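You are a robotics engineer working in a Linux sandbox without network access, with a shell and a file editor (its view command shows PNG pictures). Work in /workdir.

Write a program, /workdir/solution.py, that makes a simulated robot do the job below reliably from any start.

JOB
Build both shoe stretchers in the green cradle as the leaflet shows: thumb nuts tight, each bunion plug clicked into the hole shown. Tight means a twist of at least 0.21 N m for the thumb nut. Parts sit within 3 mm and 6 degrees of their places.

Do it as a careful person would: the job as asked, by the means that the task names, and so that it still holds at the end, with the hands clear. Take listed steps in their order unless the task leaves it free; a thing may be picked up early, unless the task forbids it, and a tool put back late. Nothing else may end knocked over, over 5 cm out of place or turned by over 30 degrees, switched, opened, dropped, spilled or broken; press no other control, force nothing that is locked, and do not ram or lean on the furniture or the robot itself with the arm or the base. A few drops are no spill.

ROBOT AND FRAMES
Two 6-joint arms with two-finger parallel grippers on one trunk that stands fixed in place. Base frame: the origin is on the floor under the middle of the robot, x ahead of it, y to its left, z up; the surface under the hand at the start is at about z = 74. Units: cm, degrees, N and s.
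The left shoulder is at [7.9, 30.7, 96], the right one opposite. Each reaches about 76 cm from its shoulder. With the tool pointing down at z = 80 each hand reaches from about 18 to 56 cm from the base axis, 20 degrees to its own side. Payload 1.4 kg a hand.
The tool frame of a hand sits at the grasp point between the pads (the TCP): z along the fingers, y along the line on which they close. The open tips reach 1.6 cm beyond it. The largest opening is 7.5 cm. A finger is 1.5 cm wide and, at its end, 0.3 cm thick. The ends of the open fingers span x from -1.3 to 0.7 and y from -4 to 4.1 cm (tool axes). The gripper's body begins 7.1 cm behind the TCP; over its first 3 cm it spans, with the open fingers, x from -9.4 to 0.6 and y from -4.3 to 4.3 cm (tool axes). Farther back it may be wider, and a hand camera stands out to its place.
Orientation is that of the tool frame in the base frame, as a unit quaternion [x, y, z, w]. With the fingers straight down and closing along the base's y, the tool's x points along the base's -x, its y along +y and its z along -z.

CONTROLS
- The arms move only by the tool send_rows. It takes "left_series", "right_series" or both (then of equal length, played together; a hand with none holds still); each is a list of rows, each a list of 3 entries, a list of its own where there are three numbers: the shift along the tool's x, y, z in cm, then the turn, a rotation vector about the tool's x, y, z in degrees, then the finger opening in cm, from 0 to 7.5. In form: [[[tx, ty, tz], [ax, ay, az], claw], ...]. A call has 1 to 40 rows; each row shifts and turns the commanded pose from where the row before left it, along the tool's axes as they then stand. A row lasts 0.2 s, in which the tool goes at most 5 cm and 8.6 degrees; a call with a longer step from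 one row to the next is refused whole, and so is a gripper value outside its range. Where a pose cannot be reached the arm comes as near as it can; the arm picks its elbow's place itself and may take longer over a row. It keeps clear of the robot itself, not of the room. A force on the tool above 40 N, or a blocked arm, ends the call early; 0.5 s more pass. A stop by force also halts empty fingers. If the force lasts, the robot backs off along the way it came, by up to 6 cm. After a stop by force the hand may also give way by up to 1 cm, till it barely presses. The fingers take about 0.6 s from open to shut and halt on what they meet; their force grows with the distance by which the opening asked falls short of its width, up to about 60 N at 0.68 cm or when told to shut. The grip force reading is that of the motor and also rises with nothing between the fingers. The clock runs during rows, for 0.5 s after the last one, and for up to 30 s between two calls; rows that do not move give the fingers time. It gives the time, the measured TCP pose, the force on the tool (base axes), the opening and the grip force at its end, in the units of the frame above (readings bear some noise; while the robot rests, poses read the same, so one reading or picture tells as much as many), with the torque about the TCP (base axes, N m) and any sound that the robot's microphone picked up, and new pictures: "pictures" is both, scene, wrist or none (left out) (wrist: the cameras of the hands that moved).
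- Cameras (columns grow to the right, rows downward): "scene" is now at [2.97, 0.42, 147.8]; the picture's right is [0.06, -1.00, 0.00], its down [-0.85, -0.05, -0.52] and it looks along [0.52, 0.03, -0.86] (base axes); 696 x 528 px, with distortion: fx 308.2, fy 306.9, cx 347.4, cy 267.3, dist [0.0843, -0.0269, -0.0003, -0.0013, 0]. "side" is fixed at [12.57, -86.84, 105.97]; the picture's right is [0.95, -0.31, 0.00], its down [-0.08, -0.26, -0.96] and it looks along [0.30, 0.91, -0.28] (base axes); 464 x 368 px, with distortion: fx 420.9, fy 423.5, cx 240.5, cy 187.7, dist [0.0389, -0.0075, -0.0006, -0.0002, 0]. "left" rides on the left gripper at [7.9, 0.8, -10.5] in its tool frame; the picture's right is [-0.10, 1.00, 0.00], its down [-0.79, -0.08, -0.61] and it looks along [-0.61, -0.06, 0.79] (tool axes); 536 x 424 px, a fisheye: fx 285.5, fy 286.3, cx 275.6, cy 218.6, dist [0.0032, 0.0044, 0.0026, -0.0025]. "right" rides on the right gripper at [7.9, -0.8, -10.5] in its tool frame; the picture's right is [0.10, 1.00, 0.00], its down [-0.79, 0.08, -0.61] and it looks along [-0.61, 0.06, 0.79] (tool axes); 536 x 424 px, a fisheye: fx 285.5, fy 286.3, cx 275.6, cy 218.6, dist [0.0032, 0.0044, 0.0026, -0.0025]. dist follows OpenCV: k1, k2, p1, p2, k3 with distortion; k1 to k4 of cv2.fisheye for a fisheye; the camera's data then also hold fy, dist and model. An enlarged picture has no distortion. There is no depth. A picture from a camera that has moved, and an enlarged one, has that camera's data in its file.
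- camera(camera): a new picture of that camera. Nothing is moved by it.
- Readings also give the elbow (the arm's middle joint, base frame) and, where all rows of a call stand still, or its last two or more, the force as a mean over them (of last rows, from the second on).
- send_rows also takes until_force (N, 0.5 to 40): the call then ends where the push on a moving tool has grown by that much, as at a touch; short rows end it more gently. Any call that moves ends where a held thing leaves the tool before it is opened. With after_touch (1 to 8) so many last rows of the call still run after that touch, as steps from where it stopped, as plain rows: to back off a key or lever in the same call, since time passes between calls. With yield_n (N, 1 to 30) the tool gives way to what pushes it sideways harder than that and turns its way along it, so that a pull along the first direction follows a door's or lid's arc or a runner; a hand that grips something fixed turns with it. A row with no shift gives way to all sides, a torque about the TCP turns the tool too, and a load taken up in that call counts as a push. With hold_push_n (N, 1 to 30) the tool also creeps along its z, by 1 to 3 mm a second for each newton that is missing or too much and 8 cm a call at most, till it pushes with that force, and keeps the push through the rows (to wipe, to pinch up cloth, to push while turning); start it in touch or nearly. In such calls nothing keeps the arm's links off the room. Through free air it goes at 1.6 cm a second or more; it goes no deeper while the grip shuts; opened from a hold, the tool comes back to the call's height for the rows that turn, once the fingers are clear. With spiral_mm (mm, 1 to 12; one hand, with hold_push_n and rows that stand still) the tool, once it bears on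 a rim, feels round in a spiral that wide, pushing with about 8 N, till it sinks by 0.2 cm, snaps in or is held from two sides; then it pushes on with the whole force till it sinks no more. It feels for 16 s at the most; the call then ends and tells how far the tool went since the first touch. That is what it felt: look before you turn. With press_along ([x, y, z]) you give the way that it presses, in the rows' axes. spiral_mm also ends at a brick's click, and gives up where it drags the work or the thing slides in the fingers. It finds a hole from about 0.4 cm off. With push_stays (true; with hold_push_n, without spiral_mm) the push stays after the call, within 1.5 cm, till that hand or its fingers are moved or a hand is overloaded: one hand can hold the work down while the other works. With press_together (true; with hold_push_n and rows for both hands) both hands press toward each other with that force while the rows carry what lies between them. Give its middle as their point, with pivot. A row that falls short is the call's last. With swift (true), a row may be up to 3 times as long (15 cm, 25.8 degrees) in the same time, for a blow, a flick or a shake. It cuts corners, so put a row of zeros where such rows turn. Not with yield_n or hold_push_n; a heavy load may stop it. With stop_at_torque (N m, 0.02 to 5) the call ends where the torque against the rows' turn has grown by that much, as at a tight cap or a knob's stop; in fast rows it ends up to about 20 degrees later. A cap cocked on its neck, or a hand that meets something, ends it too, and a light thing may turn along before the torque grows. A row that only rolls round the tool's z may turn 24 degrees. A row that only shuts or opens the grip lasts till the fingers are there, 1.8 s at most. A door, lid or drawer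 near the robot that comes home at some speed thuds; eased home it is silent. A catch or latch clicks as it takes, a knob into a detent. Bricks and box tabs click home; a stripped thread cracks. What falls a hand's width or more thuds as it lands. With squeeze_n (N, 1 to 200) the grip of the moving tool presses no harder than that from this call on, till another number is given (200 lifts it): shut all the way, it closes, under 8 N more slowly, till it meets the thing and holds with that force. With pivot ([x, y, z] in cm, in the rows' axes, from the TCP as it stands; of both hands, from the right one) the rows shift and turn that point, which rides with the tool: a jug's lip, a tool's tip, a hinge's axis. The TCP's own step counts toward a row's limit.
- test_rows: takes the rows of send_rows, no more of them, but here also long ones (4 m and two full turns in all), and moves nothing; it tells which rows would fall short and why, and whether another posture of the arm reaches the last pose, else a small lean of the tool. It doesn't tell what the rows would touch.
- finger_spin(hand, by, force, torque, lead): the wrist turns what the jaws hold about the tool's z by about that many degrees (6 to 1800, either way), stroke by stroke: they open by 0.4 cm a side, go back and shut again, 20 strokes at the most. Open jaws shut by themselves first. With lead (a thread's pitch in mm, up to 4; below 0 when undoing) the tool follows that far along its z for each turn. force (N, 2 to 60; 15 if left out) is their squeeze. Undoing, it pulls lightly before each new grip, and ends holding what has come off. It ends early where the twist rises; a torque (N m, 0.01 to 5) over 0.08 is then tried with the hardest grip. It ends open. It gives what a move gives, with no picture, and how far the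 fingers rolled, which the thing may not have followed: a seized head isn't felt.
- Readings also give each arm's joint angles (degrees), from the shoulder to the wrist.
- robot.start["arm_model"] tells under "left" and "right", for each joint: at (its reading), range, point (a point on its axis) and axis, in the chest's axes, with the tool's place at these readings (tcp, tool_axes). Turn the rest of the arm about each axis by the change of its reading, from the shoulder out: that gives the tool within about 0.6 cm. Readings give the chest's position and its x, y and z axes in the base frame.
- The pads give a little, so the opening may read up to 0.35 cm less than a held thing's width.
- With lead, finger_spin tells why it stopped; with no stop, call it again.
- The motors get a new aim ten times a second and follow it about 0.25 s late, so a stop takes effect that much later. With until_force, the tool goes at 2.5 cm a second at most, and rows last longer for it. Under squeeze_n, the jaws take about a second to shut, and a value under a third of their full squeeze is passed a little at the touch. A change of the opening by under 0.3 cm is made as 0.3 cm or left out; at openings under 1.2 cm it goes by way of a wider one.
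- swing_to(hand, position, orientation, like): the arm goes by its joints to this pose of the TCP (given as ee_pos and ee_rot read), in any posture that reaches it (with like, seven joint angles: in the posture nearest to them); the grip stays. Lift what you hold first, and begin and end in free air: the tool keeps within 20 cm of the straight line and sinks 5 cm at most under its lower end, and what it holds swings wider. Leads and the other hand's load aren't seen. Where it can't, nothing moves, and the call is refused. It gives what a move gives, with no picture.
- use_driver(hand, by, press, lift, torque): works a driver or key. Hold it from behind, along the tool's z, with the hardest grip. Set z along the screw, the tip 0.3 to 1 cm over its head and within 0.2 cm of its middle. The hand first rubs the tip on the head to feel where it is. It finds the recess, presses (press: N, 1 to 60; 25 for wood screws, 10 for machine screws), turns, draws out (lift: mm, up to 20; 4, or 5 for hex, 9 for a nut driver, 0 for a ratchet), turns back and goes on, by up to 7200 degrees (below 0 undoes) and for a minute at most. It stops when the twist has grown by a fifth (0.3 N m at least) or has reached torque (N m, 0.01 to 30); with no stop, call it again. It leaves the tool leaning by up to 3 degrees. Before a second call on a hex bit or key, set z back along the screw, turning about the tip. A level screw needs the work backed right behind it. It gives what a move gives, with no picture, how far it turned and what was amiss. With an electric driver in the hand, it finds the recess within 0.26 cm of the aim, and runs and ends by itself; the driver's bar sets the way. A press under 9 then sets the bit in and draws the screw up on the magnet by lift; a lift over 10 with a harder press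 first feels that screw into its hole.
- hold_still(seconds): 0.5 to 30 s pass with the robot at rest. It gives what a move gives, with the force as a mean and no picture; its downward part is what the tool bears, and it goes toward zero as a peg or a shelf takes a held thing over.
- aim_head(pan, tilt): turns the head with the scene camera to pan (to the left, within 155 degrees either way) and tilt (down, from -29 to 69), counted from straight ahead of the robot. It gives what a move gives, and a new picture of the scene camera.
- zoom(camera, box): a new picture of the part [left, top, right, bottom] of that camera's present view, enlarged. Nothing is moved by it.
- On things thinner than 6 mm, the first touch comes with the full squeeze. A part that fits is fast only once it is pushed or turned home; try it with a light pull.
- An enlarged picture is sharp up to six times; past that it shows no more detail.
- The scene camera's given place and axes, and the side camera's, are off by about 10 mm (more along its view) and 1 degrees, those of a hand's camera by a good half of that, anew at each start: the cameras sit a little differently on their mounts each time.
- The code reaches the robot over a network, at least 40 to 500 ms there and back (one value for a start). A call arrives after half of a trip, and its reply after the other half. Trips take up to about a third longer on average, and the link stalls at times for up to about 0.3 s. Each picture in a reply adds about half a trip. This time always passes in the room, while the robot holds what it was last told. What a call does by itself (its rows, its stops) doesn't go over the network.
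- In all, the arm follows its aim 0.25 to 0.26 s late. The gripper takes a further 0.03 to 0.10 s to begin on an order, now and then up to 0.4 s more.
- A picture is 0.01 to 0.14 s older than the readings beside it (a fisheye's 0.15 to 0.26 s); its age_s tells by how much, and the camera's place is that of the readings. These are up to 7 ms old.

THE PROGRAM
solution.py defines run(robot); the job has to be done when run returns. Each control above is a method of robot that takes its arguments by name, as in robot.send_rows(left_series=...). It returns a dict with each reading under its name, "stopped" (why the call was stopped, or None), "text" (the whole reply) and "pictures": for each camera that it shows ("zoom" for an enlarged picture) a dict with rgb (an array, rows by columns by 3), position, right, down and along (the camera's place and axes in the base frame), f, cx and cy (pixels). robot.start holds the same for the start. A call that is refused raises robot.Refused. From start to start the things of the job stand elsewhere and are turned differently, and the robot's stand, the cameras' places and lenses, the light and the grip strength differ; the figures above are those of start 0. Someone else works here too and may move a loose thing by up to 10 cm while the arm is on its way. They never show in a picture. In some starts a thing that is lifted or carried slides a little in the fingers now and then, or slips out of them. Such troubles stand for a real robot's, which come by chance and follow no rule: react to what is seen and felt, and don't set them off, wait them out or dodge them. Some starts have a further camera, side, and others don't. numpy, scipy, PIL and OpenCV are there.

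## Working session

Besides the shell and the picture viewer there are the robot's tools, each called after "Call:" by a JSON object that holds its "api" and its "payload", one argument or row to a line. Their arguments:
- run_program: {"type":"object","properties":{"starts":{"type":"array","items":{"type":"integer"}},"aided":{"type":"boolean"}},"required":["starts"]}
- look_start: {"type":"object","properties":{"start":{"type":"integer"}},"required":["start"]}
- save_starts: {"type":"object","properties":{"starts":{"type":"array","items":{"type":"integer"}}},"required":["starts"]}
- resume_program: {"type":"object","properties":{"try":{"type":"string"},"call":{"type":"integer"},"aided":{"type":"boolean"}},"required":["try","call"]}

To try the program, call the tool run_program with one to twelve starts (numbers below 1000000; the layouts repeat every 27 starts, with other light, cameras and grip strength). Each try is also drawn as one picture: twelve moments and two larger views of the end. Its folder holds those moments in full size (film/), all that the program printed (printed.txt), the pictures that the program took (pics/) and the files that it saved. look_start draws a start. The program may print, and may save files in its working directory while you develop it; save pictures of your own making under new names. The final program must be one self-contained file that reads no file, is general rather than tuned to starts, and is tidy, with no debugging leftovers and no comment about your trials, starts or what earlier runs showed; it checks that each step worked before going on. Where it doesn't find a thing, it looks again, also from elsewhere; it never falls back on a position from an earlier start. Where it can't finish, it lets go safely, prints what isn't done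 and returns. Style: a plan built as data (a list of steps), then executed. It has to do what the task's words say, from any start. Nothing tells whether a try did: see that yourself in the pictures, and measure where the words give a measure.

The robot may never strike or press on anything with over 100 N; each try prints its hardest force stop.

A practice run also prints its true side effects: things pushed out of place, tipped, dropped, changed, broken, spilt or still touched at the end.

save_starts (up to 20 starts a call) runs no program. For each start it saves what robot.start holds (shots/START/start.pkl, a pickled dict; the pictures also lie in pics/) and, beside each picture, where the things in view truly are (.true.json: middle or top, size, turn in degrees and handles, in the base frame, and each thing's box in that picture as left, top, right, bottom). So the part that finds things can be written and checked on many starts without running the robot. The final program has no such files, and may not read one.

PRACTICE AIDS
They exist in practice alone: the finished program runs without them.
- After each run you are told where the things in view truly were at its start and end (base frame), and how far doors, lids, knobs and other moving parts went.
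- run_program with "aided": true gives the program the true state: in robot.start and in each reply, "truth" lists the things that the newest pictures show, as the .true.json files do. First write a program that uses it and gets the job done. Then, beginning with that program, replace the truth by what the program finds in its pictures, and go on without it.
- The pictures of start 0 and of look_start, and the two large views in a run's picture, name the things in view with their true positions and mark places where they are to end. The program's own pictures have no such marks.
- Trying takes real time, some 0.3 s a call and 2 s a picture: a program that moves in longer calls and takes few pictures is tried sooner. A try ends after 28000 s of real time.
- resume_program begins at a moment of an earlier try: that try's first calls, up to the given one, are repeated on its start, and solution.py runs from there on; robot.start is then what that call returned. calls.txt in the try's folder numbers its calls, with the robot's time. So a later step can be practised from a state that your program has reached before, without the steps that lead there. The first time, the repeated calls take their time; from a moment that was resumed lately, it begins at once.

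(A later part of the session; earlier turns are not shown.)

Call:
{"api": "run_program", "payload": {
  "starts": [12,16]
}}

```text
start 12: the program ran to its end; ended at 2662 s after 1741 calls; force stops 0; side effects: none; picture: runs/036_start12/film.png
truly, at the start (base frame, cm): stretcher spindle middle [55.0, 33.0, 78.1], turned 0.0 degrees; left beech toe half middle [63.1, 48.9, 76.7], turned 0.0 degrees; right beech toe half middle [63.1, 41.2, 76.7], turned 0.0 degrees; beech heel block middle [45.3, 40.9, 76.3], turned -96.0 degrees; stretcher spindle middle [55.0, -4.0, 78.1], turned 0.0 degrees; left cedar toe half middle [63.1, -12.1, 76.7], turned 0.0 degrees; right cedar toe half middle [63.1, -19.8, 76.7], turned 0.0 degrees; cedar heel block middle [49.8, -19.6, 76.3], turned 157.0 degrees; thumb nut middle [38.8, 38.9, 75.8], turned -16.0 degrees; thumb nut middle [38.6, -11.8, 75.8], turned -1.0 degrees; small bunion plug middle [42.1, 49.4, 75.7], turned -176.0 degrees; small bunion plug middle [42.0, 57.0, 75.7], turned -167.0 degrees; small bunion plug middle [40.9, -26.7, 75.7], turned -172.0 degrees; small bunion plug middle [60.1, -30.5, 74.8], turned -19.0 degrees; large bunion plug middle [52.7, 43.5, 76.0], turned 130.0 degrees; large bunion plug middle [43.1, -17.9, 76.0], turned -72.0 degrees
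truly, at the end (base frame, cm): stretcher spindle middle [54.0, 20.7, 79.5], turned 0.0 degrees; left beech toe half middle [64.1, 23.2, 78.7], turned -1.0 degrees; right beech toe half middle [64.1, 18.1, 78.7], turned -1.0 degrees; beech heel block middle [46.2, 20.8, 79.9], turned 0.0 degrees; stretcher spindle middle [54.0, 8.3, 79.5], turned 0.0 degrees; left cedar toe half middle [64.2, 10.9, 78.7], turned 1.0 degrees; right cedar toe half middle [64.1, 5.7, 78.7], turned 1.0 degrees; cedar heel block middle [41.7, -1.6, 76.3], turned -75.0 degrees; thumb nut middle [38.8, 38.9, 75.8], turned -16.0 degrees; thumb nut middle [38.6, -11.8, 75.8], turned -1.0 degrees; small bunion plug middle [42.1, 49.5, 75.7], turned 95.0 degrees; small bunion plug middle [42.0, 57.1, 75.7], turned 106.0 degrees; small bunion plug middle [40.9, -26.6, 75.7], turned 100.0 degrees; small bunion plug middle [60.1, -30.5, 74.8], turned -19.0 degrees; large bunion plug middle [52.7, 43.5, 76.0], turned 130.0 degrees; large bunion plug middle [43.1, -17.9, 76.0], turned -72.0 degrees
cedar heel block: the cedar heel block does not go in
cedar heel block: the cedar heel block does not go in
cedar heel block: the cedar heel block does not go in
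cedar heel block: the cedar heel block does not go in
cedar heel block: the cedar heel block does not go in
cedar heel block: the cedar heel block does not go in
cedar heel block: the cedar heel block does not go in
cedar heel block: the cedar heel block does not go in
Not done: cedar heel block; beech thumb nut; cedar thumb nut; small bunion plug in the left beech toe half; small bunion plug in the left cedar toe half; small bunion plug in the right beech toe half; small bunion plug in the right cedar toe half; large bunion plug in the left beech toe half; large bunion plug in the right cedar toe half; large bunion plug in the left cedar toe half

start 16: the program ran to its end; ended at 859 s after 440 calls; force stops 0; side effects: none; picture: runs/036_start16/film.png
truly, at the start (base frame, cm): stretcher spindle middle [55.0, 38.0, 78.1], turned 0.0 degrees; left beech toe half middle [63.1, 53.9, 76.7], turned 0.0 degrees; right beech toe half middle [63.1, 46.2, 76.7], turned 0.0 degrees; beech heel block middle [38.7, 61.6, 76.3], turned -81.0 degrees; stretcher spindle middle [55.0, 1.0, 78.1], turned 0.0 degrees; left cedar toe half middle [63.1, -7.1, 76.7], turned 0.0 degrees; right cedar toe half middle [63.1, -14.8, 76.7], turned 0.0 degrees; cedar heel block middle [50.3, -8.3, 76.3], turned 173.0 degrees; thumb nut middle [38.6, 45.8, 75.8], turned 143.0 degrees; thumb nut middle [36.3, -17.3, 75.4], turned -90.0 degrees; small bunion plug middle [53.1, 47.8, 75.7], turned -2.0 degrees; small bunion plug middle [45.8, 55.6, 75.7], turned -38.0 degrees; small bunion plug middle [74.3, -10.9, 75.1], turned 152.0 degrees; small bunion plug middle [43.0, -18.0, 75.7], turned -117.0 degrees; large bunion plug middle [49.9, 44.2, 76.0],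 turned -114.0 degrees; large bunion plug middle [51.4, -16.5, 76.0], turned 2.0 degrees
truly, at the end (base frame, cm): stretcher spindle middle [53.9, 25.8, 79.5], turned 0.0 degrees; left beech toe half middle [64.1, 28.4, 78.7], turned 0.0 degrees; right beech toe half middle [64.1, 23.2, 78.7], turned 0.0 degrees; beech heel block middle [46.1, 25.8, 79.9], turned -1.0 degrees; stretcher spindle middle [53.9, 13.3, 79.5], turned 0.0 degrees; left cedar toe half middle [64.0, 15.9, 78.7], turned 0.0 degrees; right cedar toe half middle [64.0, 10.8, 78.7], turned 1.0 degrees; cedar heel block middle [46.1, 13.3, 79.9], turned 0.0 degrees; thumb nut middle [38.6, 45.8, 75.8], turned 143.0 degrees; thumb nut middle [36.3, -17.3, 75.4], turned -90.0 degrees; small bunion plug middle [53.1, 48.0, 75.7], turned 87.0 degrees; small bunion plug middle [45.7, 55.5, 75.7], turned -124.0 degrees; small bunion plug middle [74.3, -10.9, 75.1], turned 152.0 degrees; small bunion plug middle [42.9, -17.9, 75.7], turned 160.0 degrees; large bunion plug middle [49.9, 44.2, 76.0], turned -114.0 degrees; large bunion plug middle [51.4, -16.5, 76.0], turned 2.0 degrees
left beech toe half: a part has been moved
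solution.py:2005: RuntimeWarning: invalid value encountered in arccos
  g = part.kind.grips[leg.grip]; lean = lambda T: round(np.arccos(-(T @ g.tool)[2, 2]) / DEG)
beech thumb nut: cannot convert float NaN to integer
beech thumb nut: cannot convert float NaN to integer
beech thumb nut: cannot convert float NaN to integer
beech thumb nut: cannot convert float NaN to integer
beech thumb nut: cannot convert float NaN to integer
beech thumb nut: cannot convert float NaN to integer
beech thumb nut: cannot convert float NaN to integer
beech thumb nut: cannot convert float NaN to integer
Not done: beech thumb nut; cedar thumb nut; small bunion plug in the left beech toe half; small bunion plug in the left cedar toe half; small bunion plug in the right beech toe half; small bunion plug in the right cedar toe half; large bunion plug in the left beech toe half; large bunion plug in the right cedar toe half; large bunion plug in the left cedar toe half
```

```bash
cd /workdir; ./sx 036_start12 | cut -c1-400; ./sx 036_start16 | cut -c1-300 | head -20
```

```text
v [28 NOTE lengthen right 0.55] v [36 NOTE lengthen left 0.47] 
[37] beech spindle: fl(t0 p0.7 20/20) vvvvv go(m0.52 0.16,0.02) 
[154] cedar spindle: fl(t0 p6.3 45/45) v go(m0.58 0.16,0.04) 
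[183] left beech: fl(t0 p6.4 35/35) vv go(m0.80 0.1,0.08) 
[252] right beech: fl(t0 p6.4 30/30) v go(m0.81 0.08,0.09) 
[281] left cedar: Sr(t0 p13.5 40/40)  down(m0.78) fl(t0 p7.2 40/40) v go(m0.75 0.08,0.07) 
[324] right cedar: Sr(t0 p17.0 35/35)  down(m0.82) fl(t0 p11.3 35/35) v go(m0.76 0.07,0.01) 
[374] beech heel block: fl(t0 p0.5 5/5) vv go(m0.82 0.08,-0.02) 
[427] cedar heel block: Sr(t0 p5.2 10/10)  down(m0.81) fl(t0 p0.5 20/20) vvvvvvvv
    [575] !! Trouble the cedar heel block does not go in | insert < bring < do < attempt
     down(m0.84) 
[587] cedar heel block: fl(t0 p1.3 20/20) vvvvvvvv
    [732] !! Trouble the cedar heel block does not go in | insert < bring < do < attempt
     down(m0.85) 
[744] cedar heel block: fl(t0 p1.3 20/20) vvvvvvvv
    [897] !! Trouble the cedar heel block does not go in | insert < bring < do < attempt
     down(m0.84) 
[909] cedar heel block: fl(t0 p1.3 20/20) vvvvvvvv
    [1062] !! Trouble the cedar heel block does not go in | insert < bring < do < attempt
     down(m0.85) 
[1074] cedar heel block: fl(t0 p1.3 20/20) vvvvvvvv
    [1221] !! Trouble the cedar heel block does not go in | insert < bring < do < attempt
     down(m0.84) 
[1233] cedar heel block: fl(t0 p1.3 20/20) vvvvvvvv
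    [1384] !! Trouble the cedar heel block does not go in | insert < bring < do < attempt
     down(m0.85) 
[1396] cedar heel block: fl(t0 p1.3 20/20) vvvvvvvv
    [1553] !! Trouble the cedar heel block does not go in | insert < bring < do < attempt
     down(m0.85) 
[1565] cedar heel block: fl(t0 p1.3 20/20) vvvvvvvv
    [1729] !! Trouble the cedar heel block does not go in | insert < bring < do < attempt
     down(m0.85) 
[1741] END: 
v [28 NOTE lengthen right 0.49] v [36 NOTE lengthen left 0.44] 
[37] beech spindle: fl(t0 p0.5 20/20) v go(m0.53 0.16,0.04) 
[74] cedar spindle: fl(t0 p3.3 40/40) v go(m0.57 0.13,0.09) 
[119] left beech: fl(t0 p7.0 35/35)  [121 NOTE forgot right beech to [ 7.67 26.74  1.78] tilt   0.3 yaw   -0.3 m] 
    [121] !! Trouble a part has been moved | pick < bring < do < attempt
    
[127] left beech: fl(t0 p7.1 35/35) v go(m0.80 0.1,0.08) 
[151] right beech: fl(t1 p5.5 30/30) v go(m0.81 0.09,0.08) 
[185] left cedar: Sr(t0 p14.9 40/40)  down(m0.78) fl(t0 p6.2 35/35) v go(m0.77 0.13,0.07) 
[236] right cedar: Sr(t0 p13.5 40/40)  down(m0.79) fl(t0 p7.5 35/35) v go(m0.77 0.09,0.02) 
[280] beech heel block: fl(t1 p2.9 10/10) v go(m0.64 0.05,0.) 
[304] cedar heel block: Sr(t0 p5.1 20/20)  down(m0.84) fl(t0 p0.1 10/10) v go(m0.75 0.04,-0.) 
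[349] beech thumb nut: 
    [355] !! ValueError cannot convert float NaN to integer | bring < do < attempt
    
[361] beech thumb nut: 
    [367] !! ValueError cannot convert float NaN to integer | bring < do < attempt
    
[373] beech thumb nut: 
    [379] !! ValueError cannot convert float NaN to integer | bring < do < attempt
```

```bash
cd /workdir && sed -i 's/round(np.arccos(-(T @ g.tool)\[2, 2\]) \/ DEG)/round(np.arccos(np.clip(-(T @ g.tool)[2, 2], -1, 1)) \/ DEG)/' hook.py && awk '/^\[(45|46|47|48|49|50|51)[0-9]\]/' runs/036_start12/dev.txt | cut -c1-230 | head -70
```

```text
[450]   look l corr [-0.01  0.    0.01 -0.03  0.05  0.01] b 0.69/383 
[453]   look l corr [-0.08 -0.08 -0.    0.02 -0.06 -0.11] b 0.74/393 held m 0.83/157 vs grasp [ 0.13 -0.   -0.01  0.15  0.01 -0.02]
[453] picked width 5.36 vs plan [-0.12 -0.   -0.02  0.15 -0.52 -0.02]
[455]   look l corr [-0.04  0.01  0.01  0.05  0.03 -0.08] b 0.70/780 held m 0.82/157 vs grasp [ 0.15 -0.   -0.02  0.1   0.28  0.03] miss [-0.04  0.2   6.26 -0.    0.67  0.08]
[457]   look l corr [-0.    0.02 -0.02  0.02  0.04  0.02] b 0.68/790 held m 0.82/157 vs grasp [ 0.16 -0.01 -0.03  0.29  0.24  0.11] miss [-0.21  0.16  4.67 -0.07  0.52  0.02]
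[464]   settle 7 moves; seats [ 0.12 -0.07  0.63  0.12 -0.1   0.65] bend 67
[465]   look l corr [ 0.02  0.05 -0.02  0.03 -0.02  0.07] b 0.67/769 held m 0.81/157 vs grasp [ 0.16 -0.01 -0.03  0.24  0.17  0.09] miss [ 0.15 -0.02  4.81  0.38 -0.8  -0.66]
[466]   settle 1 moves; seats [ 0.09 -0.08  0.5   0.09 -0.07  0.52] bend 67
[467]   SINK 1.61 -> None [-0.17  0.05 -0.64  0.57  0.79 -0.41] [-4.7, 3.4, 3.7]
[468]   look l corr [ 0.02  0.04  0.05 -0.08 -0.05  0.09] b 0.68/780 held m 0.80/157 vs grasp [ 0.16 -0.01 -0.04  0.24  0.31  0.03] miss [-0.11  0.03  4.11  0.68  0.25 -0.15]
[470]   look l corr [ 0.01  0.06 -0.02  0.09  0.03  0.02] b 0.69/764 held m 0.82/157 vs grasp [ 0.16 -0.   -0.03  0.1   0.34  0.01] miss [-0.06  0.03  5.8   0.68  0.14 -0.1 ]
[472]   look l corr [-0.02 -0.04 -0.01 -0.03 -0.01 -0.01] b 0.68/759 held m 0.81/157 vs grasp [ 0.15 -0.   -0.02  0.27  0.15  0.16] miss [ 0.08 -0.25  5.1  -0.27 -0.43 -0.4 ]
[474]   settle 2 moves; seats [0.08 0.   0.39 0.08 0.   0.4 ] bend 67
[475]   look l corr [-0.03 -0.06  0.01  0.06 -0.02 -0.15] b 0.67/765 held m 0.81/157 vs grasp [ 0.16 -0.01 -0.04  0.21  0.29  0.18] miss [ 0.04 -0.05  4.62  0.12 -0.03 -0.24]
[477]   settle 2 moves; seats [ 0.11 -0.06  0.51  0.11 -0.03  0.52] bend 67
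[478]   SINK 1.62 -> None [-0.2   0.13 -0.63  0.57  0.81 -0.35] [-3.5, 1.8, 4.0]
[479]   look l corr [-0.04 -0.09  0.02 -0.11 -0.02 -0.09] b 0.68/785 held m 0.77/156 vs grasp [ 0.17 -0.01 -0.05  0.27  0.28  0.02] miss [-0.16  0.01  4.12 -0.03  0.65  0.4 ]
[481]   look l corr [-0.03 -0.02 -0.01  0.02  0.04 -0.05] b 0.69/758 held m 0.82/157 vs grasp [ 0.15 -0.   -0.02  0.2   0.3   0.12] miss [-0.08 -0.01  5.84 -0.16  0.31  0.34]
[483]   look l corr [ 0.04  0.12 -0.    0.04  0.03  0.16] b 0.68/776 held m 0.80/157 vs grasp [ 0.15 -0.01 -0.03  0.4   0.25  0.09] miss [ 0.    0.08  5.05 -0.08 -0.13  0.03]
[485]   settle 2 moves; seats [ 0.1  -0.04  0.41  0.1  -0.05  0.43] bend 67
[486]   look l corr [ 0.03  0.05  0.    0.01 -0.02  0.06] b 0.68/773 held m 0.80/157 vs grasp [ 0.16 -0.01 -0.03  0.33  0.3   0.04] miss [ 0.13  0.01  4.62  0.14 -0.53 -0.1 ]
[487]   settle 1 moves; seats [ 0.14 -0.14  0.69  0.14 -0.11  0.72] bend 67
[488]   SINK 1.8 -> None [-0.31  0.12 -0.82  0.86  1.24 -0.44] [-4.5, 3.1, 3.8]
[489]   look l corr [ 0.06  0.05  0.03 -0.05 -0.08  0.12] b 0.68/781 held m 0.78/157 vs grasp [ 0.16 -0.01 -0.05  0.25  0.2  -0.04] miss [-0.21  0.05  4.12  0.54  0.25  0.59]
[491]   look l corr [-0.    0.04  0.    0.08  0.02 -0.02] b 0.69/771 held m 0.82/157 vs grasp [ 0.15 -0.   -0.03  0.21  0.28  0.09] miss [-0.17  0.06  5.83  0.58  0.29  0.49]
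[493]   look l corr [-0.05 -0.04 -0.03  0.04  0.06 -0.07] b 0.68/774 held m 0.82/157 vs grasp [ 0.15 -0.   -0.04  0.17  0.18  0.12] miss [-0.03 -0.    4.67  0.17  0.18 -0.08]
[498]   settle 5 moves; seats [ 0.06 -0.11  0.39  0.06 -0.07  0.39] bend 67
[499]   look l corr [-0.03 -0.07  0.    0.08 -0.04 -0.13] b 0.68/760 held m 0.81/157 vs grasp [ 0.15 -0.   -0.04  0.19  0.16  0.14] miss [ 0.04 -0.17  4.59 -1.   -0.01  0.83]
[504]   settle 5 moves; seats [ 0.06 -0.09  0.34  0.06 -0.1   0.34] bend 67
[505]   SINK 1.44 -> None [-0.15  0.19 -0.47  0.37  0.74  0.01] [-3.1, 1.4, 4.0]
[506]   look l corr [-0.02 -0.05  0.03 -0.1  -0.04  0.  ] b 0.67/793 held m 0.78/157 vs grasp [ 0.16 -0.01 -0.05  0.32  0.3   0.03] miss [-0.18  0.04  4.11 -0.54  0.83 -0.28]
[508]   look l corr [0.02 0.04 0.01 0.02 0.   0.06] b 0.68/804 held m 0.81/157 vs grasp [ 0.15 -0.01 -0.03  0.39  0.3   0.23] miss [-0.25  0.11  5.43 -0.3   1.29 -0.52]
[510]   look l corr [ 0.    0.01  0.    0.    0.   -0.01] b 0.67/760 held m 0.80/157 vs grasp [ 0.15 -0.01 -0.04  0.32  0.14  0.13] miss [ 0.   -0.07  5.08 -0.12 -0.28  0.03]
[517]   settle 7 moves; seats [ 0.12 -0.06  0.51  0.12 -0.08  0.55] bend 67
[518]   look l corr [ 0.04  0.09 -0.02  0.   -0.01  0.16] b 0.68/759 held m 0.81/157 vs grasp [ 0.15 -0.01 -0.04  0.27  0.12  0.05] miss [ 0.18  0.04  4.69  0.78 -1.14 -0.41]
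[519]   settle 1 moves; seats [ 0.15 -0.08  0.52  0.15 -0.09  0.56] bend 67
```

```bash
cd /workdir && ls runs/036_start12/v | sed -n '120,150p' | tr '\n' ' '; python3 - <<'E'
import cv2,numpy as np
ims=[cv2.imread(f'/workdir/runs/036_start12/v/{n:04d}.jpg') for n in (455,468)]
cv2.imwrite('/workdir/viz/m.png',np.hstack(ims))
E
```

```text
0439.jpg 0443.jpg 0446.jpg 0448.jpg 0450.jpg 0453.jpg 0455.jpg 0457.jpg 0465.jpg 0468.jpg 0470.jpg 0472.jpg 0475.jpg 0479.jpg 0481.jpg 0483.jpg 0486.jpg 0489.jpg 0491.jpg 0493.jpg 0499.jpg 0506.jpg 0508.jpg 0510.jpg 0518.jpg 0521.jpg 0523.jpg 0525.jpg 0532.jpg 0539.jpg 0541.jpg 
```

View /workdir/viz/m.png

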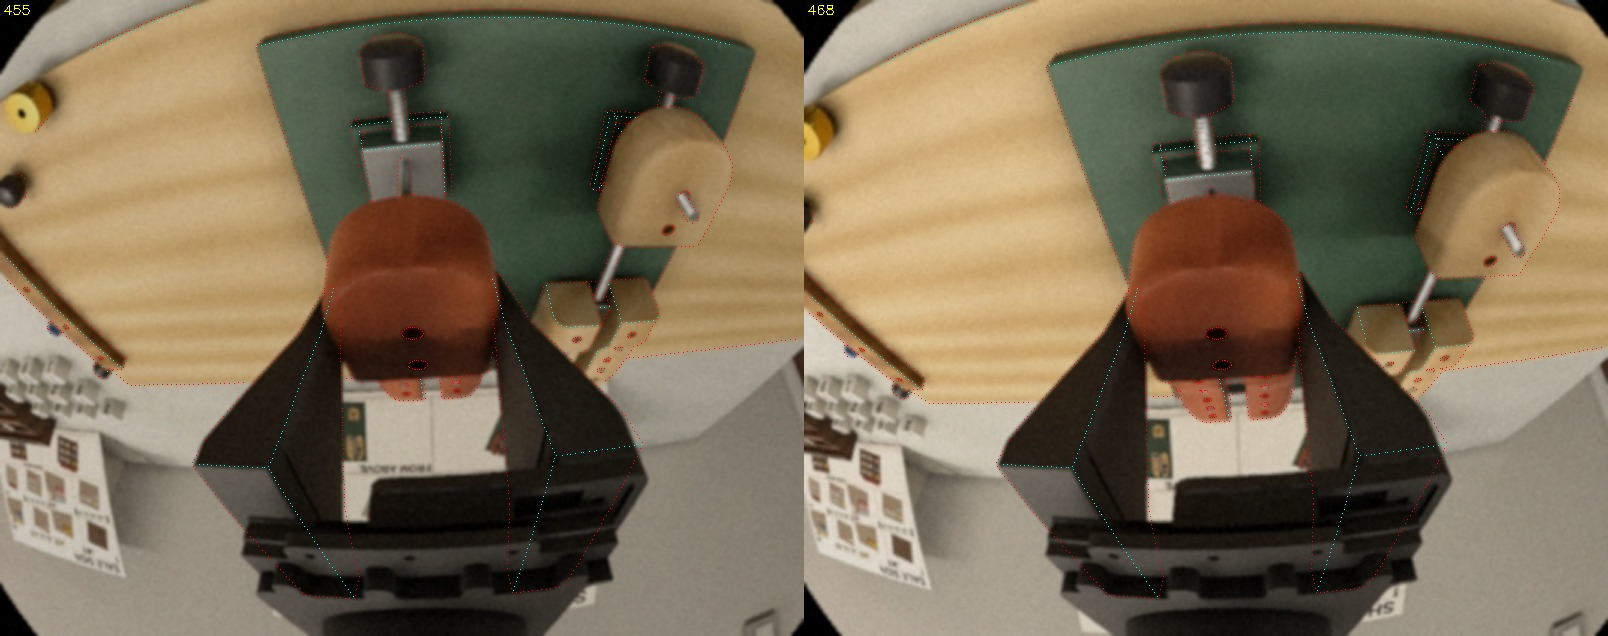

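```bash
cd /workdir && cat > e16.py <<'E'
def run(robot):
    r = robot.camera(camera='left')
    for t in r['truth']: print(t)
    r = robot.camera(camera='scene')
    r = robot.zoom(camera='scene', box=[280,150,440,270])
    print(r['left_ee_pos'])
E
cp e16.py solution.py; grep -n "vs grasp" runs/036_start16/dev.txt | grep -B1 "picked" | cut -c1-200; grep -B1 "picked" runs/036_start16/dev.txt | cut -c1-200;  grep -B1 "picked" runs/036_start12/dev.txt | cut -c1-200 | head -40; sed -n '464,470p' runs/036_start12/calls.txt
```

```text
[46]   look l corr [-0.04  0.05  0.05  0.03  0.09  0.01] b 0.72/754 held m 0.56/369 vs grasp [ 0.01  0.08 -0.04 -0.9  -0.6   0.66]
[46] picked width 0.73 vs plan [ 0.01  0.08  0.05 -0.9  -0.49  0.66]
--
[88]   look l corr [-0.08 -0.1   0.02  0.12  0.17 -0.27] b 0.67/507 held m 0.53/530 vs grasp [ 0.03  0.02  0.03  0.52  0.17 -0.18]
[88] picked width 0.71 vs plan [ 0.29  0.02  0.01  0.52  0.6  -0.18]
--
[136]   look l corr [ 0.05 -0.12 -0.01 -0.03 -0.07 -0.15] b 0.79/522 held m 0.64/200 vs grasp [ 0.   -0.07 -0.03  0.57  0.31  0.94]
[136] picked width 3.34 vs plan [-0.01 -0.07  0.02  0.57  0.47  0.94]
--
[160]   look l corr [-0.01  0.03 -0.02 -0.02  0.01  0.05] b 0.79/454 held m 0.64/210 vs grasp [-0.12 -0.01 -0.12  0.46 -0.07  0.19]
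[160] picked width 3.34 vs plan [ 0.06 -0.01 -0.19  0.46  0.45  0.19]
--
[195]   look r corr [-0.08  0.18  0.03  0.05 -0.01  0.14] b 0.78/374 held m 0.73/235 vs grasp [-0.01  0.01 -0.01 -0.22  0.28  0.27]
[195] picked width 3.58 vs plan [-0.1   0.01 -0.05 -0.22  0.19  0.27]
--
[211]   look l corr [-0.02 -0.08 -0.01 -0.01 -0.06 -0.17] b 0.71/935 held m 0.65/197 vs grasp [-0.08 -0.01 -0.03  0.17  0.08  0.21]
[211] picked width 3.34 vs plan [-0.14 -0.01  0.09  0.17  0.24  0.21]
--
[246]   look r corr [-0.03  0.03  0.02 -0.04 -0.09  0.08] b 0.75/397 held m 0.68/266 vs grasp [-0.03 -0.01  0.03 -0.29  0.04 -0.25]
[246] picked width 3.58 vs plan [-0.18 -0.01 -0.03 -0.29 -0.32 -0.25]
--
[262]   look l corr [-0.02 -0.06 -0.01 -0.06 -0.05 -0.09] b 0.70/908 held m 0.67/197 vs grasp [-0.01 -0.    0.01  0.3   0.13  0.25]
[262] picked width 3.34 vs plan [-0.07 -0.   -0.07  0.3   0.08  0.25]
--
[289]   look l corr [-0.02  0.09 -0.    0.04  0.01  0.09] b 0.77/392 held m 0.77/165 vs grasp [-0.03  0.06 -0.04 -0.06  1.02 -0.36]
[289] picked width 6.12 vs plan [ 0.01  0.06 -0.11 -0.06  1.   -0.36]
--
[314]   look r corr [ 0.06 -0.15 -0.02 -0.06  0.   -0.22] b 0.75/529 held m 0.74/200 vs grasp [-0.08 -0.02 -0.07  0.03 -0.04 -0.03]
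[314] picked width 5.38 vs plan [-0.29 -0.02 -0.2   0.03 -0.01 -0.03]
--
[330]   look l corr [-0.07 -0.14  0.01 -0.1   0.02 -0.19] b 0.77/328 held m 0.84/167 vs grasp [ 0.01  0.01 -0.2  -0.05 -0.54  0.36]
[330] picked width 5.36 vs plan [-0.09  0.01 -0.21 -0.05 -0.43  0.36]
[48]   look l corr [-0.06  0.01  0.02 -0.    0.1  -0.09] b 0.70/757 held m 0.54/358 vs grasp [ 0.01  0.05 -0.01  0.08 -0.05  0.18]
[48] picked width 0.72 vs plan [ 0.07  0.05 -0.01  0.08  0.04  0.18]
--
[165]   look l corr [-0.02  0.01 -0.04  0.19  0.17 -0.16] b 0.64/490 held m 0.55/525 vs grasp [0. 0. 0. 0. 0. 0.]
[165] picked width 0.68 vs plan [ 0.25 -0.03  0.27  1.31 -0.2  -0.76]
--
[194]   look l corr [-0.07  0.09 -0.01 -0.02 -0.    0.07] b 0.78/501 held m 0.62/197 vs grasp [ 0.   -0.07 -0.01  0.65  0.16  0.7 ]
[194] picked width 3.34 vs plan [ 0.05 -0.07 -0.02  0.65  0.3   0.71]
--
[261]   look l corr [-0.02 -0.06 -0.01  0.01  0.04 -0.07] b 0.75/500 held m 0.66/203 vs grasp [-0.08  0.   -0.07  0.23 -0.04  0.4 ]
[261] picked width 3.34 vs plan [-0.01  0.   -0.12  0.23  0.27  0.4 ]
--
[293]   look r corr [ 0.01 -0.1   0.05 -0.04 -0.06 -0.11] b 0.76/372 held m 0.76/219 vs grasp [ 0.03 -0.    0.01 -0.23  0.12 -0.24]
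[293] picked width 3.57 vs plan [-0.08 -0.    0.   -0.23 -0.08 -0.24]
--
[309]   look l corr [ 0.01 -0.05  0.01  0.   -0.07 -0.19] b 0.67/868 held m 0.63/179 vs grasp [-0.07  0.    0.    0.02  0.03  0.25]
[309] picked width 3.34 vs plan [-0.11  0.   -0.02  0.02 -0.    0.25]
--
[334]   look r corr [-0.01  0.09  0.05  0.06 -0.04  0.09] b 0.75/406 held m 0.70/296 vs grasp [ 0.14 -0.02 -0.12  0.08  0.29 -0.22]
[334] picked width 3.57 vs plan [-0.01 -0.02 -0.15  0.08 -0.07 -0.22]
--
[350]   look l corr [ 0.12  0.1  -0.03  0.05 -0.07  0.11] b 0.68/928 held m 0.63/192 vs grasp [ 0.01  0.04 -0.01 -0.08  0.05 -0.33]
[350] picked width 3.34 vs plan [-0.14  0.04  0.   -0.08 -0.09 -0.33]
--
[383]   look l corr [ 0.    0.08  0.03  0.12 -0.08  0.1 ] b 0.77/273 held m 0.79/158 vs grasp [-0.05 -0.01 -0.04  0.31  0.06  0.09]
[383] picked width 5.36 vs plan [-0.2  -0.01  0.01  0.31  0.1   0.09]
--
[437]   look r corr [ 0.01 -0.06  0.07 -0.04 -0.06 -0.1 ] b 0.76/440 held m 0.77/210 vs grasp [ 0.01 -0.02 -0.01  0.03  0.24 -0.17]
[437] picked width 5.36 vs plan [ 0.18 -0.02  0.08  0.03  0.52 -0.17]
--
[453]   look l corr [-0.08 -0.08 -0.    0.02 -0.06 -0.11] b 0.74/393 held m 0.83/157 vs grasp [ 0.13 -0.   -0.01  0.15  0.01 -0.02]
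[453] picked width 5.36 vs plan [-0.12 -0.   -0.02  0.15 -0.52 -0.02]
--
[596]   look l corr [-0.05 -0.06 -0.06 -0.07 -0.08 -0.08] b 0.76/430 held m 0.83/156 vs grasp [-0.04  0.   -0.13 -0.04  0.06  0.15]
[596] picked width 5.36 vs plan [-0.28  0.   -0.17 -0.04 -0.42  0.15]
--
[753]   look l corr [-0.15 -0.1  -0.04 -0.1   0.01 -0.15] b 0.74/411 held m 0.84/157 vs grasp [ 0.07  0.01 -0.07 -0.05  0.08  0.1 ]
[753] picked width 5.36 vs plan [-0.05  0.01 -0.04 -0.05 -0.28  0.1 ]
--
[920]   look l corr [-0.11 -0.07 -0.03 -0.04 -0.05 -0.09] b 0.73/423 held m 0.84/159 vs grasp [ 0.08 -0.   -0.02  0.08  0.08  0.  ]
464 770.0 s send_rows
465 770.3 s camera
466 772.3 s send_rows
467 775.1 s send_rows
468 775.3 s camera
469 777.2 s send_rows
470 777.5 s camera
```

Call:
{"api": "resume_program", "payload": {
  "try": "036_start12",
  "call": 468,
  "aided": true
}}

```text
start 12: the program crashed; ended at 777 s after 3 calls; force stops 0; side effects: cedar heel is still touched; picture: runs/037_start12/film.png
truly, at the start (base frame, cm): stretcher spindle middle [55.0, 33.0, 78.1], turned 0.0 degrees; left beech toe half middle [63.1, 48.9, 76.7], turned 0.0 degrees; right beech toe half middle [63.1, 41.2, 76.7], turned 0.0 degrees; beech heel block middle [45.3, 40.9, 76.3], turned -96.0 degrees; stretcher spindle middle [55.0, -4.0, 78.1], turned 0.0 degrees; left cedar toe half middle [63.1, -12.1, 76.7], turned 0.0 degrees; right cedar toe half middle [63.1, -19.8, 76.7], turned 0.0 degrees; cedar heel block middle [49.8, -19.6, 76.3], turned 157.0 degrees; thumb nut middle [38.8, 38.9, 75.8], turned -16.0 degrees; thumb nut middle [38.6, -11.8, 75.8], turned -1.0 degrees; small bunion plug middle [42.1, 49.4, 75.7], turned -176.0 degrees; small bunion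 plug middle [42.0, 57.0, 75.7], turned -167.0 degrees; small bunion plug middle [40.9, -26.7, 75.7], turned -172.0 degrees; small bunion plug middle [60.1, -30.5, 74.8], turned -19.0 degrees; large bunion plug middle [52.7, 43.5, 76.0], turned 130.0 degrees; large bunion plug middle [43.1, -17.9, 76.0], turned -72.0 degrees
truly, at the end (base frame, cm): stretcher spindle middle [54.0, 20.7, 79.5], turned 0.0 degrees; left beech toe half middle [64.1, 23.2, 78.7], turned -1.0 degrees; right beech toe half middle [64.1, 18.1, 78.7], turned -1.0 degrees; beech heel block middle [46.1, 20.8, 79.9], turned 0.0 degrees; stretcher spindle middle [53.9, 8.4, 79.5], turned 0.0 degrees; left cedar toe half middle [64.1, 11.0, 78.7], turned 0.0 degrees; right cedar toe half middle [64.0, 5.7, 78.7], turned 1.0 degrees; cedar heel block middle [45.8, 8.4, 84.1], turned 0.0 degrees; thumb nut middle [38.8, 38.9, 75.8], turned -16.0 degrees; thumb nut middle [38.6, -11.8, 75.8], turned -1.0 degrees; small bunion plug middle [42.1, 49.5, 75.7], turned 95.0 degrees; small bunion plug middle [42.0, 57.1, 75.7], turned 106.0 degrees; small bunion plug middle [40.9, -26.5, 75.7], turned 100.0 degrees; small bunion plug middle [60.1, -30.5, 74.8], turned -19.0 degrees; large bunion plug middle [52.7, 43.5, 76.0], turned 130.0 degrees; large bunion plug middle [43.1, -17.9, 76.0], turned -72.0 degrees
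ze': [27.0, 5.6, 6.4], 'yaw': 0.0, 'tilt': 0, 'foot_top_z': [76.3, 82.7]}
{'name': 'left beech toe half', 'centre': [64.1, 23.2, 78.7], 'size': [13.3, 3.6, 3.6], 'yaw': -1.0, 'tilt': 0, 'foot_top_z': [76.9, 80.5]}
{'name': 'right beech toe half', 'centre': [64.1, 18.1, 78.7], 'size': [13.3, 3.6, 3.6], 'yaw': -1.0, 'tilt': 0, 'foot_top_z': [76.9, 80.5]}
{'name': 'beech heel block', 'centre': [46.1, 20.8, 79.9], 'size': [6.2, 5.4, 2.8], 'yaw': 0.0, 'tilt': 0, 'foot_top_z': [78.5, 81.3]}
{'name': 'stretcher spindle', 'centre': [53.9, 8.4, 79.5], 'size': [27.0, 5.6, 6.4], 'yaw': 0.0, 'tilt': 0, 'foot_top_z': [76.3, 82.7]}
{'name': 'left cedar toe half', 'centre': [64.1, 11.0, 78.7], 'size': [13.3, 3.6, 3.6], 'yaw': 0.0, 'tilt': 0, 'foot_top_z': [76.9, 80.5]}
{'name': 'right cedar toe half', 'centre': [64.0, 5.7, 78.7], 'size': [13.3, 3.6, 3.6], 'yaw': 1.0, 'tilt': 0, 'foot_top_z': [76.9, 80.5]}
{'name': 'cedar heel block', 'centre': [45.8, 8.4, 84.1], 'size': [6.2, 5.4, 2.8], 'yaw': 0.0, 'tilt': 1, 'foot_top_z': [82.7, 85.5]}
{'name': 'thumb nut', 'centre': [38.8, 38.9, 75.8], 'size': [2.8, 2.8, 1.8], 'yaw': -16.0, 'tilt': 0, 'foot_top_z': [74.9, 76.7]}
{'name': 'thumb nut', 'centre': [38.6, -11.8, 75.8], 'size': [2.8, 2.8, 1.8], 'yaw': -1.0, 'tilt': 0, 'foot_top_z': [74.9, 76.7]}
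{'name': 'small bunion plug', 'centre': [42.1, 49.5, 75.7], 'size': [1.6, 1.6, 2.2], 'yaw': 95.0, 'tilt': 90, 'foot_top_z': [74.8, 76.6]}
{'name': 'small bunion plug', 'centre': [42.0, 57.1, 75.7], 'size': [1.6, 1.6, 2.2], 'yaw': 106.0, 'tilt': 90, 'foot_top_z': [74.8, 76.6]}
{'name': 'small bunion plug', 'centre': [40.9, -26.5, 75.7], 'size': [1.6, 1.6, 2.2], 'yaw': 100.0, 'tilt': 90, 'foot_top_z': [74.8, 76.6]}
{'name': 'small bunion plug', 'centre': [60.1, -30.5, 74.8], 'size': [1.6, 1.6, 2.2], 'yaw': -19.0, 'tilt': 90, 'foot_top_z': [74.0, 75.6]}
{'name': 'large bunion plug', 'centre': [52.7, 43.5, 76.0], 'size': [2.3, 2.3, 2.2], 'yaw': 130.0, 'tilt': 0, 'foot_top_z': [74.9, 77.1]}
{'name': 'large bunion plug', 'centre': [43.1, -17.9, 76.0], 'size': [2.3, 2.3, 2.2], 'yaw': -72.0, 'tilt': 0, 'foot_top_z': [74.9, 77.1]}
Traceback (most recent call last):
  File "solution.py", line 6, in run
    print(r['left_ee_pos'])
          ~^^^^^^^^^^^^^^^
KeyError: 'left_ee_pos'
```

```bash
cd /workdir && grep -l spiral *.py p_bak*/* src/* 2>/dev/null; grep -h -i -E "spiral|SEEK|felt round|first touch" runs/*/dev.txt runs/*/printed.txt 2>/dev/null | cut -c1-260 | head -50
```

```text
(no output)
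```

```bash
cd /workdir && awk '/^\[(4[6-9]|[5-9][0-9]|1[0-4][0-9])\]/' runs/036_start12/dev.txt | grep -A1 -E "SINK" | cut -c1-200 | head -24; awk '/^\[(19[0-9]|2[0-4][0-9]|3[89][0-9]|4[012][0-9])\]/' runs/036_start12/dev.txt | grep -B1 -A1 -E "SINK" | cut -c1-200
```

```text
[71]   SINK 1.66 -> None [-0.15  0.04 -0.59  0.4   0.7  -0.06] [-2.9, 0.7, 3.4]
[72]   look l corr [ 0.04 -0.    0.06 -0.09 -0.12  0.09] b 0.61/617 held m 0.56/363 vs grasp [0. 0. 0. 0. 0. 0.] miss [ 0.09  0.04  0.58 -0.03  2.53  0.2 ]
--
[91]   SINK 1.69 -> None [-0.06  0.06 -0.52  0.39  0.67 -0.24] [-2.5, 0.2, 2.7]
[92]   look l corr [ 0.04 -0.01  0.06 -0.07 -0.13  0.06] b 0.65/556 held m 0.54/390 vs grasp [0. 0. 0. 0. 0. 0.] miss [ 0.11 -0.03  0.66 -0.84  1.59  0.01]
--
[106]   SINK 1.62 -> None [-0.23  0.04 -0.44  0.03  0.87  0.15] [-4.5, 0.6, 3.4]
[107]   look l corr [ 0.02 -0.08  0.06 -0.01 -0.12 -0.08] b 0.64/582 held m 0.57/408 vs grasp [-0.   -0.02  0.    0.51 -0.12 -0.11] miss [-0.06 -0.14  0.67 -0.48  0.84 -0.06]
--
[126]   SINK 1.35 -> None [-0.05 -0.1  -0.11 -0.1   0.11  0.18] [-5.4, 1.5, 3.3]
[127]   look l corr [ 0.06  0.03  0.05  0.04 -0.14  0.05] b 0.62/572 held m 0.53/410 vs grasp [ 0.01 -0.03 -0.01  0.83  1.1  -0.33] miss [ 0.11 -0.14  0.75  0.06  0.77  0.06]
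--
[149]   SINK 1.75 -> None [-0.45  0.16 -1.13  0.33  1.63  0.04] [-6.6, 1.1, 1.6]
[219]   settle 10 moves; seats [-0.2  -0.09  0.09 -0.2  -0.16  0.07] bend 66
[220]   SINK 1.18 -> None [ 0.05 -0.03 -0.08 -0.01 -0.07 -0.3 ] [-2.5, -0.5, 3.6]
[221]   look l corr [ 0.03 -0.03  0.04 -0.05 -0.08  0.04] b 0.73/360 held m 0.68/196 vs grasp [ 0.01 -0.07 -0.04  0.69 -0.07  0.97] miss [-0.12 -0.21  3.26 -1.39  0.04 -1.12]
--
[246]   settle 10 moves; seats [0.08 0.01 0.16 0.08 0.01 0.15] bend 64
[247]   SINK 1.26 -> None [-0.12 -0.09 -1.03 -0.28  0.86 -0.17] [-3.3, 0.5, -0.1]
[248]   look l corr [ 0.03  0.11 -0.01  0.06 -0.03  0.13] b 0.72/339 held m 0.68/196 vs grasp [ 0.02 -0.08 -0.05  0.75 -0.01  0.98] miss [-0.06 -0.01  2.26  0.72  0.99 -0.11]
--
[406]   settle 10 moves; seats [ 0.12 -0.06  0.6   0.12 -0.06  0.63] bend 60
[407]   SINK 1.71 -> None [ 0.09  0.04 -0.67  0.16  0.29  0.23] [-1.9, 0.1, 3.7]
[408]   look l corr [ 0.02 -0.02  0.01 -0.07 -0.15 -0.02] b 0.69/947 held m 0.82/160 vs grasp [ 0.01  0.01 -0.11  0.17  0.13  0.32] miss [ 0.19 -0.05  4.14  0.87 -0.64  0.26]
--
[421]   settle 7 moves; seats [ 0.24 -0.07  0.6   0.24 -0.08  0.63] bend 60
[422]   SINK 1.71 -> None [-0.18  0.16 -1.51  0.43  1.52 -0.4 ] [-1.0, -0.4, 2.4]
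[423]   look l corr [-0.02 -0.09 -0.02 -0.1  -0.08 -0.11] b 0.69/1001 held m 0.73/160 vs grasp [-0.01  0.01 -0.1   0.06  0.06  0.15] miss [-0.1   0.03  3.27 -0.03  0.62 -0.6 ]
```

```bash
cd /workdir && ls runs/036_start12 runs/020*; grep -l spiral runs/*/* 2>/dev/null | head; grep -l -i seek *.py runs/*/*.txt | head; grep -n "settle" runs/036_start12/dev.txt | awk '{print $4}' | sort -n | uniq -c;  grep -n "settle" runs/036_start16/dev.txt | awk '{print $4}' | sort -n | uniq -c; grep -n "settle" runs/034_start9/dev.txt | awk '{print $4}' | sort -n | uniq -c
```

```text
runs/020_start0:
calls.txt
dev.txt
film
film.png
log.pkl
pics
printed.txt
solution.py
st
v

runs/036_start12:
calls.txt
dev.txt
film
film.png
log.pkl
pics
printed.txt
solution.py
st
v
runs/010_start0/log.pkl
runs/010_start0/solution.py
runs/011_start0/solution.py
runs/012_start0/solution.py
runs/013_start1/solution.py
runs/013_start10/solution.py
runs/013_start11/solution.py
runs/013_start16/solution.py
runs/013_start2/solution.py
runs/013_start5/solution.py
    154 moves;
     16 moves;
     64 moves;
```

```bash
cd /workdir && grep -n -B22 -A12 spiral runs/010_start0/solution.py | sed -n 1,90p; cat runs/010_start0/printed.txt | cut -c1-250 | head -40; python3 - <<'E'
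import pickle
st,L=pickle.load(open('/workdir/runs/010_start0/log.pkl','rb'))
for n,k,r in L:
    if 'spiral_mm' in k: print({a:b for a,b in k.items() if 'series' not in a}); print([l for l in r['text'].split('\n') if not l.startswith(('left','right','chest','head'))])
E
for r in 036_start12 036_start16 034_start9; do grep -h "settle" runs/$r/dev.txt | awk '{print $3}' | sort -n | uniq -c | tr '\n' ';'; echo; done
```

```text
697-        count = int(max(np.linalg.norm(twist[:3]) / step, np.linalg.norm(twist[3:]) / (6 * DEG))) + 1
698-        return [self.joints(nudge(A, twist * k / count)) for k in range(1, count + 1)]
699-
700-    def move(self, T, claw=None, step=1.5, free=True):
701-        self.follow(self.line(self.tool(), T, step), claw, free)
702-
703-    def settle(self, T, within=0.06, height=0.15, tries=8):
704-        """Corrects the tool's pose till it is close enough to T."""
705-        for _ in range(tries):
706-            now, J, _ = self.model(self.q, self.play)
707-            miss = between(now, T)
708-            posed = abs(miss[2]) < height and np.linalg.norm(miss[3:]) < within * 12 * DEG
709-            if posed and np.hypot(*miss[:2]) < within:
710-                return True
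711-            step = np.linalg.solve(J, miss)
712-            if posed and np.hypot(*miss[:2]) < 0.16:
713-                wrist = np.linalg.solve(J[:2, 3:5].T @ J[:2, 3:5] + 9 * np.eye(2), J[:2, 3:5].T @ miss[:2])
714-                if np.linalg.norm(J[:2, 3:5] @ wrist - miss[:2]) < within / 2:
715-                    step = np.r_[0, 0, 0, wrist, 0]
716-            self.follow([self.q + PLAY * self.play + step])
717-        return False
718-
719:    def press(self, force, seconds=1., spiral=None):
720:        """Pushes straight down, feeling round for a hole if a spiral's width in mm is given."""
721-        if self.aim is None:
722-            self.reset()
723:        options = {'spiral_mm': spiral} if spiral else {}
724-        self.send([self.aim] * round(seconds * 5), hold_push_n=force, press_along=(-self.tool()[2, :3]).tolist(), **options)
725-
726-    def grip(self, claw, squeeze=None, wait=1):
727-        """Opens or shuts the fingers while the arm stays where it is."""
728-        if self.aim is None:
729-            self.reset()
730-        self.send([self.aim] * wait, claw, **({'squeeze_n': squeeze} if squeeze else {}))
731-
732-    def picture(self, box=None):
733-        """A view from the hand's camera, posed by the arm's model."""
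734-        reply = self.robot.zoom(camera=self.name, box=box) if box else self.robot.camera(camera=self.name)
735-        return self.pose_view(View(next(iter(reply['pictures'].values()))))
{'hold_push_n': 6, 'press_along': [0.3514998827052627, 0.011781096817477441, 0.9361137955483683], 'spiral_mm': 3}
['clock: 162.6', 'the right tool went since the first touch: [0.03, -0.05, -0.26]']
{'hold_push_n': 12, 'press_along': [0.33930713813960073, -0.03040343328902752, 0.9401841826215513], 'spiral_mm': 3}
['clock: 206.6', 'the left tool went since the first touch: [0.3, -0.18, -3.15]', 'stopped in row 10 (left hand): it sank and bears again, or is held from two sides; the commanded pose is now the measured one']
{'hold_push_n': 12, 'press_along': [0.5082778110955934, -0.02044965304468662, 0.8609503344782583], 'spiral_mm': 3}
['clock: 240.7', 'the left tool went since the first touch: [-0.02, -0.24, -2.48]', 'stopped in row 10 (left hand): it sank and bears again, or is held from two sides; the commanded pose is now the measured one']
{'hold_push_n': 12, 'press_along': [0.655302059808787, -0.08934907203287482, 0.750063966430354], 'spiral_mm': 3}
['clock: 284.4', 'the right tool went since the first touch: [1.16, 0.44, -0.36]']
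{'hold_push_n': 12, 'press_along': [0.5334008985874368, -0.09011830909115065, 0.8410482576836346], 'spiral_mm': 3}
['clock: 325.0', 'the right tool went since the first touch: [-0.08, 0.12, -0.86]', 'stopped in row 10 (right hand): it sank and bears again, or is held from two sides; the commanded pose is now the measured one']
{'hold_push_n': 12, 'press_along': [0.08780854078098069, 0.04321261157370998, 0.9951996434720535], 'spiral_mm': 3}
['clock: 418.1', 'the right tool went since the first touch: [0.07, -0.2, 0.01]']
      5 0;      8 1;     22 2;     14 3;     16 4;     15 5;     15 6;     17 7;     10 8;      7 9;     25 10;
      1 0;      3 1;      1 3;      2 4;      1 6;      3 7;      1 8;      1 9;      3 10;
      3 0;      4 1;     10 2;      4 3;      6 4;      6 5;      3 6;      2 7;      2 8;      3 9;     21 10;
```

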